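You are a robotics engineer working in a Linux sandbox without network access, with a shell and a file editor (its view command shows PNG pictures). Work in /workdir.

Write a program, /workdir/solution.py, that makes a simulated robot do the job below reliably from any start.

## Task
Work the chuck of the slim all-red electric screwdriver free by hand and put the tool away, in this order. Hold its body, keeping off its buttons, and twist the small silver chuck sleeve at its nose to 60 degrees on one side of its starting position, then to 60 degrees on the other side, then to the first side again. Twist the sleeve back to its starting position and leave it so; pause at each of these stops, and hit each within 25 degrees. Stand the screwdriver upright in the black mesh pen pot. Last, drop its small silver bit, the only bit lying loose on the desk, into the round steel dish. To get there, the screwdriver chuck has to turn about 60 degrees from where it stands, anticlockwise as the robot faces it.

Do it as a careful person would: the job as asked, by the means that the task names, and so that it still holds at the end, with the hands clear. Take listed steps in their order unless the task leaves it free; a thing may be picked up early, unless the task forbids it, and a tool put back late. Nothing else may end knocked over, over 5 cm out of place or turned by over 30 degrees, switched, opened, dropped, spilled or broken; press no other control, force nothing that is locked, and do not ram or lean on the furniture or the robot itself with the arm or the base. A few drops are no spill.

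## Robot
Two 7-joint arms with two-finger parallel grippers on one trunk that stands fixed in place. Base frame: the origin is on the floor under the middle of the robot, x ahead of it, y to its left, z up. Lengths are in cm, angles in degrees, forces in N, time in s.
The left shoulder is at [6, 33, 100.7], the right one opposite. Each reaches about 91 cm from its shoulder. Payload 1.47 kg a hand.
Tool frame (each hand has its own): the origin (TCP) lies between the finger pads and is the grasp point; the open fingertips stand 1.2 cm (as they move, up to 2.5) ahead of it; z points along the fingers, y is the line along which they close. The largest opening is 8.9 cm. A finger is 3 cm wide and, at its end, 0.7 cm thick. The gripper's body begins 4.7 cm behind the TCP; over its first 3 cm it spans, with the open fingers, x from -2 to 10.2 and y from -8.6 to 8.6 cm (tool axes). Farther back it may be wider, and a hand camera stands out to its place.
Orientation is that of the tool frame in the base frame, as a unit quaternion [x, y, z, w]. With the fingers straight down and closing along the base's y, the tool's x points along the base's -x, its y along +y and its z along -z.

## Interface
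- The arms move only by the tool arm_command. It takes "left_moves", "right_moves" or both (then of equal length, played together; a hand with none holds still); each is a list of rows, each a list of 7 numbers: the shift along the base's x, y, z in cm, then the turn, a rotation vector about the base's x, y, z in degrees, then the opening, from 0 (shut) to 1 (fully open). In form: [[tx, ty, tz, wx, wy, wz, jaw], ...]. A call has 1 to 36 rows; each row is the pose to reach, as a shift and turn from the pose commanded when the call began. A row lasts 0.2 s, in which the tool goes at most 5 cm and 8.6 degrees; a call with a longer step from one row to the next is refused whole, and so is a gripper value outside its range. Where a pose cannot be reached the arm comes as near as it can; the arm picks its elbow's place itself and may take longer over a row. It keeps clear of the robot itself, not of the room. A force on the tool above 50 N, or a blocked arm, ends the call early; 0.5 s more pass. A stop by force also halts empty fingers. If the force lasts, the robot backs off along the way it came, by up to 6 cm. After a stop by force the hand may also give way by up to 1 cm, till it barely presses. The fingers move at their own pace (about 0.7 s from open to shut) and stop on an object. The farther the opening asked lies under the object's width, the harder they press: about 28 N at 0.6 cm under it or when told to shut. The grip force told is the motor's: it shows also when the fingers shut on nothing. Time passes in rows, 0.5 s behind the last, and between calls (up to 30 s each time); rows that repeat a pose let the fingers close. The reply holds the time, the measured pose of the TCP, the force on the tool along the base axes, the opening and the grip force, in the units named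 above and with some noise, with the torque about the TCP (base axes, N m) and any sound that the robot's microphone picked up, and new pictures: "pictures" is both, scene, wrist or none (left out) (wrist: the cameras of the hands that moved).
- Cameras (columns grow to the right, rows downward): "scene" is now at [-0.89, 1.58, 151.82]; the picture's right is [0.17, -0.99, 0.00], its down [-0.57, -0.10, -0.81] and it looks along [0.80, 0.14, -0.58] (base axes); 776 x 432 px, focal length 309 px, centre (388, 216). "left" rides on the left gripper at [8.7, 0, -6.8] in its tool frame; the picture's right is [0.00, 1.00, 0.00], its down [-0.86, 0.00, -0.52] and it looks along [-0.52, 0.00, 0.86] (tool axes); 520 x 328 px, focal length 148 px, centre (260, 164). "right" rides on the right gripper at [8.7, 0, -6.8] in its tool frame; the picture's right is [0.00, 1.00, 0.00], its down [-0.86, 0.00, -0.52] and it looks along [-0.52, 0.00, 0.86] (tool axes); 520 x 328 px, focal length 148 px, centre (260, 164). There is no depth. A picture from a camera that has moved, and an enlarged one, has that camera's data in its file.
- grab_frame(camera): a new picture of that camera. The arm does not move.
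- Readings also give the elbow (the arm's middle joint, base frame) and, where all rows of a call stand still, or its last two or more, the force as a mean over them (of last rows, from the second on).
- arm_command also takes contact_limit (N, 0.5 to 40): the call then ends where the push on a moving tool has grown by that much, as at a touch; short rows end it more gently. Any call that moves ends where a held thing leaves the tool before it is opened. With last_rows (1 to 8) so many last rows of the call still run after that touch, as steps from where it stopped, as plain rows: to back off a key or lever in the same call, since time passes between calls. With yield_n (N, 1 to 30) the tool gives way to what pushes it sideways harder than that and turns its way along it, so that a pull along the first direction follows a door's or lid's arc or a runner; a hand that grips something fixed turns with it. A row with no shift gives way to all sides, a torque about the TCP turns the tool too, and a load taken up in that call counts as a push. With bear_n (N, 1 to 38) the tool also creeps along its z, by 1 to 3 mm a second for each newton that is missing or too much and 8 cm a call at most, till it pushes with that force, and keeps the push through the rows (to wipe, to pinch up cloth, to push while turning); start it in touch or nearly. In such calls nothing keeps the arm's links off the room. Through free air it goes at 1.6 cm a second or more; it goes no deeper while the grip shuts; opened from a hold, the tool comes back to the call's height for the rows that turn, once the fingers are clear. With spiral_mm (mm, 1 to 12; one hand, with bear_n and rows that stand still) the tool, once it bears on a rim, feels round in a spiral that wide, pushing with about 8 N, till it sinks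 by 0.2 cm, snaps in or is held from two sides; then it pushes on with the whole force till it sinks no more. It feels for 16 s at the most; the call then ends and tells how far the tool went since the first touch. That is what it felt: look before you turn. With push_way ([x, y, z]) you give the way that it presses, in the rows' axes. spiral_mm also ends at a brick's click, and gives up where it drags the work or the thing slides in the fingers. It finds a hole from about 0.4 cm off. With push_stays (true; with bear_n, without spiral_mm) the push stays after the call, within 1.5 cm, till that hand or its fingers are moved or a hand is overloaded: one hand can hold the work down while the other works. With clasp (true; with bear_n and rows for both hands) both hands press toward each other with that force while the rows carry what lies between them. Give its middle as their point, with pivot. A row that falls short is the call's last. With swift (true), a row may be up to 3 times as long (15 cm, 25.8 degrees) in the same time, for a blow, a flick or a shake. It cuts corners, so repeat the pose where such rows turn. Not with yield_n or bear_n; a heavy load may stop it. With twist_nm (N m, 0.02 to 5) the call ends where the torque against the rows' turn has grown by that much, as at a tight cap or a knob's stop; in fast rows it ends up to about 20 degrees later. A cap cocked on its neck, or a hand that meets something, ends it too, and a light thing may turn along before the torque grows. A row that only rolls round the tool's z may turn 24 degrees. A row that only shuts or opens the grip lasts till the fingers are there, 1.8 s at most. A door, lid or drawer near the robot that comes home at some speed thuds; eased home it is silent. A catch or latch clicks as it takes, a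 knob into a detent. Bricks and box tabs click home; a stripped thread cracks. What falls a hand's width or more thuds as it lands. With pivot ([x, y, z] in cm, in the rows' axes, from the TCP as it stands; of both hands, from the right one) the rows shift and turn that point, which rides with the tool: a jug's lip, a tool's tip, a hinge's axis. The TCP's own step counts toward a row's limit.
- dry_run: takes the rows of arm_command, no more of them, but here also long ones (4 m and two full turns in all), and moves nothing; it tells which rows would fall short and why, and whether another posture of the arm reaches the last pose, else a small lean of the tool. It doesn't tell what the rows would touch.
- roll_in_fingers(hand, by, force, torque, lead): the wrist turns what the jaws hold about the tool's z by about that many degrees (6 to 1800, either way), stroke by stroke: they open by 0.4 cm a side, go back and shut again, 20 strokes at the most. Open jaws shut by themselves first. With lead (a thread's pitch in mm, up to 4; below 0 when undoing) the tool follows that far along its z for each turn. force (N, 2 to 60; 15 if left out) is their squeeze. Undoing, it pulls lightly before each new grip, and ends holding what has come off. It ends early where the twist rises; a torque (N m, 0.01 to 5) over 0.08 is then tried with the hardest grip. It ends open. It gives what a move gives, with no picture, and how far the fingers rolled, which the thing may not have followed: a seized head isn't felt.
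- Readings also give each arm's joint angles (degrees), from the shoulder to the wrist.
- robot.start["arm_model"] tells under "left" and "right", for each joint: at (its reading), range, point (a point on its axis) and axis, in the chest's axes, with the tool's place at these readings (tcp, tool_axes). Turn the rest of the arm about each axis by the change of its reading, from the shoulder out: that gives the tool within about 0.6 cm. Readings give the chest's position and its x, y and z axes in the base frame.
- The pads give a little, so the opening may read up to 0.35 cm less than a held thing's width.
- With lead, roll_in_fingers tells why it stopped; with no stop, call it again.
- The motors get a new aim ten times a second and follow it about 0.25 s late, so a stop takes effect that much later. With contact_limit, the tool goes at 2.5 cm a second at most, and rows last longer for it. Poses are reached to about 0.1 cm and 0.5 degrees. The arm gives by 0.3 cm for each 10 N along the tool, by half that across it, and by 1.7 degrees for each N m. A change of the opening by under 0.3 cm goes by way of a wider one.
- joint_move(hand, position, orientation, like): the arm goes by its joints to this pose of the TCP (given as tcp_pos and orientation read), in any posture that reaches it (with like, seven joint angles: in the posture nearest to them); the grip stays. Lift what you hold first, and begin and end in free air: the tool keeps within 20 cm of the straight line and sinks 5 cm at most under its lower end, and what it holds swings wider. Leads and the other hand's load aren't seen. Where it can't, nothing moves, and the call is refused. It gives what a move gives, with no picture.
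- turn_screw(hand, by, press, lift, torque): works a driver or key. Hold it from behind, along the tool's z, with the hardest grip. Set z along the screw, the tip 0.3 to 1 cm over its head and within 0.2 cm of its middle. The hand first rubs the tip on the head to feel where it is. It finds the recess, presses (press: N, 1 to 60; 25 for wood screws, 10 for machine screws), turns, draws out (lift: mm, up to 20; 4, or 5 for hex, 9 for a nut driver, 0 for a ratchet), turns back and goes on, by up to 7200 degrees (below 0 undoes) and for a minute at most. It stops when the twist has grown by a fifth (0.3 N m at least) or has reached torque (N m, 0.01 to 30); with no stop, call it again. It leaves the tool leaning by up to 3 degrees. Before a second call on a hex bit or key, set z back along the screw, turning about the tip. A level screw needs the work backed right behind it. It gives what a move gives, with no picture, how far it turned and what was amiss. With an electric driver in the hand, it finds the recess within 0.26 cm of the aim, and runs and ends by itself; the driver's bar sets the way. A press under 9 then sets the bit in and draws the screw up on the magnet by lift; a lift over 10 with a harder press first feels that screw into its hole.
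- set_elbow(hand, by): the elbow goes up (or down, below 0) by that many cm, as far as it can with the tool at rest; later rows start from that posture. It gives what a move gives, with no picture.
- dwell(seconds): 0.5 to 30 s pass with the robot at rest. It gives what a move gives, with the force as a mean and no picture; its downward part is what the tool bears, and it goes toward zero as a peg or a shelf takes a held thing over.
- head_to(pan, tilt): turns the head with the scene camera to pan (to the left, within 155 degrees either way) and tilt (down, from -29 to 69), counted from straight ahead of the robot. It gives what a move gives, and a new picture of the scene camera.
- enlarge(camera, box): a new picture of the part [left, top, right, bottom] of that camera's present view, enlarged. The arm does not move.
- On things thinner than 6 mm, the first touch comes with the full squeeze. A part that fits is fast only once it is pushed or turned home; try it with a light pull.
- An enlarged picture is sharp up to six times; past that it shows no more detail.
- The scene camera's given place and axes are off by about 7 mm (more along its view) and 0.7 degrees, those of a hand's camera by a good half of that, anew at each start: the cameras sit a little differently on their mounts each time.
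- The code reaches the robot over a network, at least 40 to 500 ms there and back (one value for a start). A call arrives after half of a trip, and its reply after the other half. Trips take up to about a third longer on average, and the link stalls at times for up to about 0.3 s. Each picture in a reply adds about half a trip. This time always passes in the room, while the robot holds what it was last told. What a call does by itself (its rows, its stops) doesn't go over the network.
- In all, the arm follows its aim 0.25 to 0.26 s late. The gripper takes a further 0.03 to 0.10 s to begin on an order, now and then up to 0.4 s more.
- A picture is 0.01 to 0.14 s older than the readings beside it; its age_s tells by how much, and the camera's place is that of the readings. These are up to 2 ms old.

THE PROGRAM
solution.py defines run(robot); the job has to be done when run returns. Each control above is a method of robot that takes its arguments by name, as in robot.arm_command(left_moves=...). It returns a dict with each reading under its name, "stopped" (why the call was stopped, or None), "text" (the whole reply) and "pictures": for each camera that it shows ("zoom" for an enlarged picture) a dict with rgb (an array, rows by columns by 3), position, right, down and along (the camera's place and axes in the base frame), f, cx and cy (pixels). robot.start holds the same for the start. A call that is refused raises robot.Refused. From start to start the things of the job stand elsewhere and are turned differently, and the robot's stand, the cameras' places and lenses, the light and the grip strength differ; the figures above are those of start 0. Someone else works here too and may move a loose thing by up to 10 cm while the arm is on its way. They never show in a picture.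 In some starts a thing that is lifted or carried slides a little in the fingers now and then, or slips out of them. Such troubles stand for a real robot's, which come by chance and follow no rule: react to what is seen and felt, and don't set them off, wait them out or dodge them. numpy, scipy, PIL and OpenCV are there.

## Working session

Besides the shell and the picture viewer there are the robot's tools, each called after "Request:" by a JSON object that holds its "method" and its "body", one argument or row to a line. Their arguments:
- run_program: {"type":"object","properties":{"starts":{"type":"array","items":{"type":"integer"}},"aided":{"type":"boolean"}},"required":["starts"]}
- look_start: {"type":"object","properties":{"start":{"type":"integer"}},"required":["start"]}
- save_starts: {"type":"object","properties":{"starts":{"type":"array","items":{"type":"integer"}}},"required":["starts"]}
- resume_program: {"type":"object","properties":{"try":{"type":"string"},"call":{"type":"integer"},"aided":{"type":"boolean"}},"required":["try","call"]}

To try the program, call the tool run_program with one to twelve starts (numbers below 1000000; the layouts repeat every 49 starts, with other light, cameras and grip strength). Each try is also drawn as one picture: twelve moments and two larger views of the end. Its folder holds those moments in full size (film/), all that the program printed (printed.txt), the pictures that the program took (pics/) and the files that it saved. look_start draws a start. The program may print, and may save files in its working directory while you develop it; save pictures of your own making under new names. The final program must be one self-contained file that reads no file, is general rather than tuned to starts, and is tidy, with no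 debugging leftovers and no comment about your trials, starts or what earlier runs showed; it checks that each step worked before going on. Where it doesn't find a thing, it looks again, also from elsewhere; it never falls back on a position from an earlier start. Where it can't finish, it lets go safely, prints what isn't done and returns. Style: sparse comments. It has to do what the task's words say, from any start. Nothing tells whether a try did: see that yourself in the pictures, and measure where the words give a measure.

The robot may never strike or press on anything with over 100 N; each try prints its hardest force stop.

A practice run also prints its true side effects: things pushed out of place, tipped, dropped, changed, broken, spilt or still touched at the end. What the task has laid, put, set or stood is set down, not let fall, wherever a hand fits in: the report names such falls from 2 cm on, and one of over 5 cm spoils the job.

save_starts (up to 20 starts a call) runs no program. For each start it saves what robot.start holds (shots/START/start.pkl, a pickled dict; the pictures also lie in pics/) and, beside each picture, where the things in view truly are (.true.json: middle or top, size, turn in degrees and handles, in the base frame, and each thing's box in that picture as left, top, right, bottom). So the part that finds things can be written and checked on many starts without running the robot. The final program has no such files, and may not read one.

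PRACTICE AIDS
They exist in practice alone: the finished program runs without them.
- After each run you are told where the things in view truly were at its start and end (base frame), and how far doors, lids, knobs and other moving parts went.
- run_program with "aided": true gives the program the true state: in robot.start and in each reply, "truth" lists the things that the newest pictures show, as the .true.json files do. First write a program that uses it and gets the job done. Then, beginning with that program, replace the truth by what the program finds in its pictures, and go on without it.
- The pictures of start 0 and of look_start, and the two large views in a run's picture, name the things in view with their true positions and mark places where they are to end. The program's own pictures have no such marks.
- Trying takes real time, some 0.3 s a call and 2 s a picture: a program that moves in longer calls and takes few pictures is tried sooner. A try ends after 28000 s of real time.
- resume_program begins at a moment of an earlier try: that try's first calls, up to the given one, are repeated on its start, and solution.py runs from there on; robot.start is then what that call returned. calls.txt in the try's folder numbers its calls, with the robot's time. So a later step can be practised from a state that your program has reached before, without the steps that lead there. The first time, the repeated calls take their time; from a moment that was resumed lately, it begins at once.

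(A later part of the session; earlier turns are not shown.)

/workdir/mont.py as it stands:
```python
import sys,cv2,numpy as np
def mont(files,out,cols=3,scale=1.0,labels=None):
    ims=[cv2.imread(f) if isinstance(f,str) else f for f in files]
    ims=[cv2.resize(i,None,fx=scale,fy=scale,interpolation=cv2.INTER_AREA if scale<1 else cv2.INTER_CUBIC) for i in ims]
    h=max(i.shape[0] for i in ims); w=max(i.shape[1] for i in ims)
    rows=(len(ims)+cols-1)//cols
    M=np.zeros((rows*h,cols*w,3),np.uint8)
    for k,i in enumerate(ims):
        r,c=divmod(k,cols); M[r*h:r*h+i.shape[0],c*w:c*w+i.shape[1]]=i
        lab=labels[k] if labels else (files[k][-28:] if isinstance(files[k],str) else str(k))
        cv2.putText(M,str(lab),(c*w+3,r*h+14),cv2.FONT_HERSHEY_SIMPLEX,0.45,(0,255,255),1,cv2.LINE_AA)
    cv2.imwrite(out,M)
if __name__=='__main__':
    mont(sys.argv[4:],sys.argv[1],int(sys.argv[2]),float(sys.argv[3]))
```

```bash
cd /workdir; cmp solution.py final_v1.py && cmp solution.py runs/058_start148/solution.py && echo "final in place"; for d in runs/034_* runs/035_* runs/036_* runs/057_* runs/058_*; do cmp -s $d/solution.py solution.py || echo "DIFFERENT $d"; grep -H -v "^The chuck is worked free" $d/printed.txt | sed 's#runs/##; s#/printed.txt##' | cut -c1-130; done; cat runs/034_*/printed.txt runs/035_*/printed.txt runs/036_*/printed.txt runs/057_*/printed.txt runs/058_*/printed.txt | grep -c "^The chuck is worked free"; sed -n '120,188p' runs/058_start143/calls.txt | awk '{printf "%s:%s:%s  ", $1,$2,$4}'; echo; ls runs/058_start143/pics | grep png | tail -40 | tr '\n' ' '
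```

```text
final in place
034_start104:Setback: the bit slipped out.
034_start106:Setback: the left arm was stopped (left hand): the held thing left the tool; the commanded pose is now the measured o
034_start106:Setback: the bit slipped out.
034_start108:Setback: the screwdriver slipped out.
035_start111:Setback: the right arm was stopped (right hand): the held thing left the tool; the commanded pose is now the measured
035_start113:Setback: the screwdriver slipped out.
035_start117:Setback: the bit slipped out.
036_start124:Setback: the right arm was stopped (right hand): the held thing left the tool; the commanded pose is now the measured
036_start130:Setback: the screwdriver slipped out.
036_start131:Setback: the screwdriver slid in the fingers.
036_start131:Setback: the left arm was stopped (left hand): the held thing left the tool; the commanded pose is now the measured o
036_start131:Setback: the right arm was stopped (right hand): the held thing left the tool; the commanded pose is now the measured
057_start134:Setback: the screwdriver slipped out.
058_start143:Setback: the bit could not be taken.
058_start144:Setback: the bit slipped out.
49
120:193.7:enlarge  121:195.4:enlarge  122:196.2:enlarge  123:196.8:enlarge  124:197.5:enlarge  125:198.2:enlarge  126:198.9:enlarge  127:199.6:grab_frame  128:204.1:enlarge  129:204.8:enlarge  130:206.3:joint_move  131:209.0:joint_move  132:212.3:joint_move  133:214.0:arm_command  134:214.5:enlarge  135:216.1:enlarge  136:216.7:enlarge  137:217.4:enlarge  138:218.1:enlarge  139:218.7:enlarge  140:219.4:enlarge  141:221.5:dwell  142:222.9:arm_command  143:225.6:arm_command  144:229.0:joint_move  145:231.5:joint_move  146:232.7:joint_move  147:233.1:enlarge  148:233.8:enlarge  149:234.5:enlarge  150:235.3:enlarge  151:236.1:enlarge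  152:237.7:enlarge  153:238.4:enlarge  154:239.1:enlarge  155:239.8:enlarge  156:240.5:enlarge  157:241.2:enlarge  158:241.9:grab_frame  159:246.6:enlarge  160:247.2:enlarge  161:248.7:joint_move  162:251.4:joint_move  163:253.5:joint_move  164:254.8:arm_command  165:255.2:enlarge  166:256.9:enlarge  167:257.6:enlarge  168:258.3:enlarge  169:259.1:enlarge  170:259.9:enlarge  171:261.9:arm_command  172:263.8:arm_command  173:268.1:arm_command  174:270.6:arm_command  175:271.7:arm_command  176:273.9:arm_command  177:275.9:arm_command  178:278.3:joint_move  179:278.8:enlarge  180:279.6:enlarge  181:283.7:arm_command  182:286.3:arm_command  183:287.4:arm_command  184:289.0:arm_command  185:291.1:arm_command  186:291.6:enlarge  187:294.9:joint_move  
145_zoom.png 146_zoom.png 147_zoom.png 148_zoom.png 150_zoom.png 151_zoom.png 152_zoom.png 153_scene.png 154_zoom.png 155_zoom.png 161_zoom.png 162_zoom.png 163_zoom.png 164_zoom.png 165_zoom.png 166_zoom.png 167_zoom.png 175_zoom.png 176_zoom.png 177_zoom.png 178_zoom.png 179_zoom.png 180_zoom.png 182_zoom.png 183_zoom.png 184_zoom.png 185_zoom.png 186_zoom.png 187_scene.png 188_zoom.png 189_zoom.png 195_zoom.png 196_zoom.png 197_zoom.png 198_zoom.png 199_zoom.png 200_zoom.png 210_zoom.png 211_zoom.png 218_zoom.png 
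```

View /workdir/runs/058_start143/film.png

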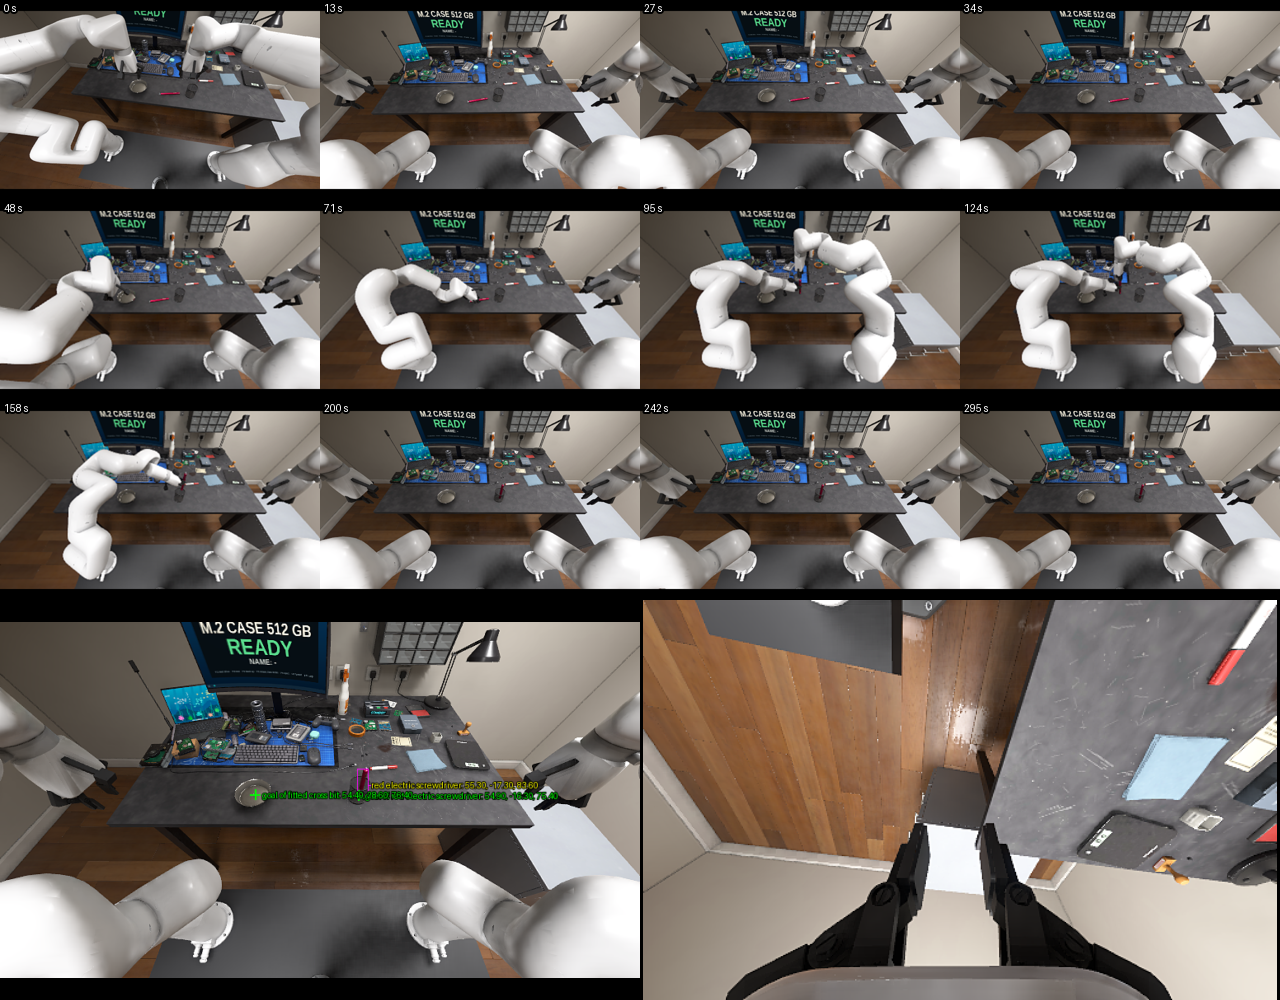

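```bash
cd /workdir; python3 - <<'EOF'
import cv2
from mont import mont
P='runs/058_start143/pics/'
ns=['154','155','161','162','188','189','195','196']
ims=[]
for n in ns:
    i=cv2.imread(P+n+'_zoom.png')
    s=min(400/i.shape[1],260/i.shape[0]); ims.append(cv2.resize(i,None,fx=s,fy=s,interpolation=cv2.INTER_AREA))
mont(ims,'m.png',4,1.0,ns)
EOF
```

```text
(no output)
```

View /workdir/m.png

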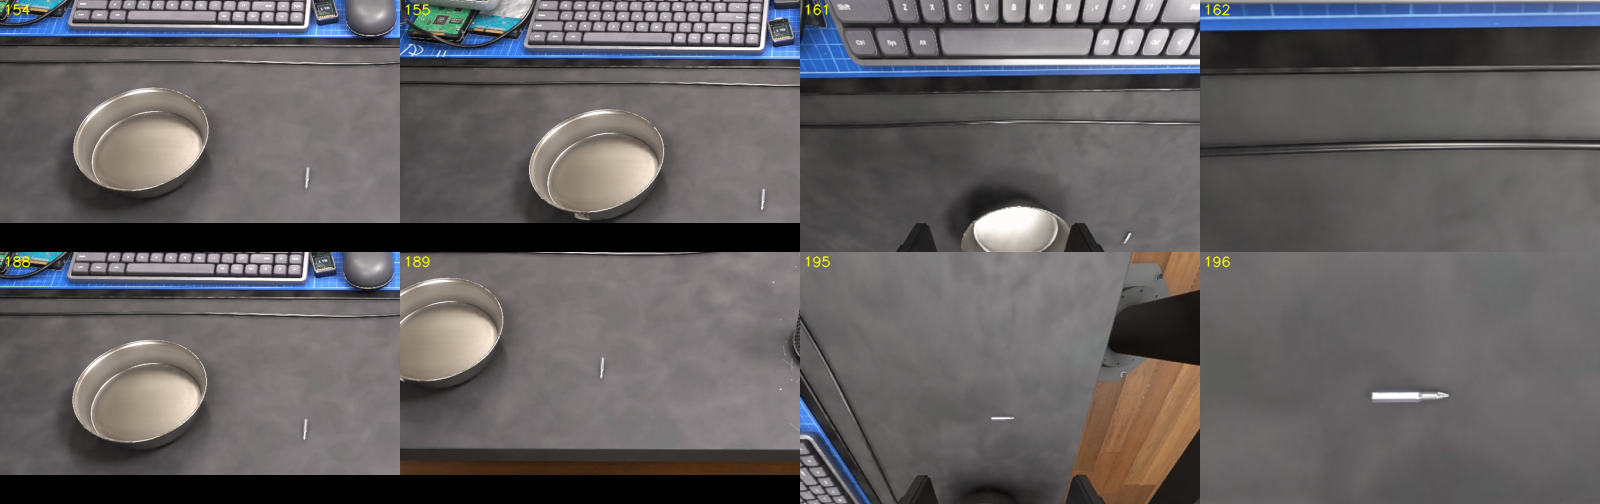

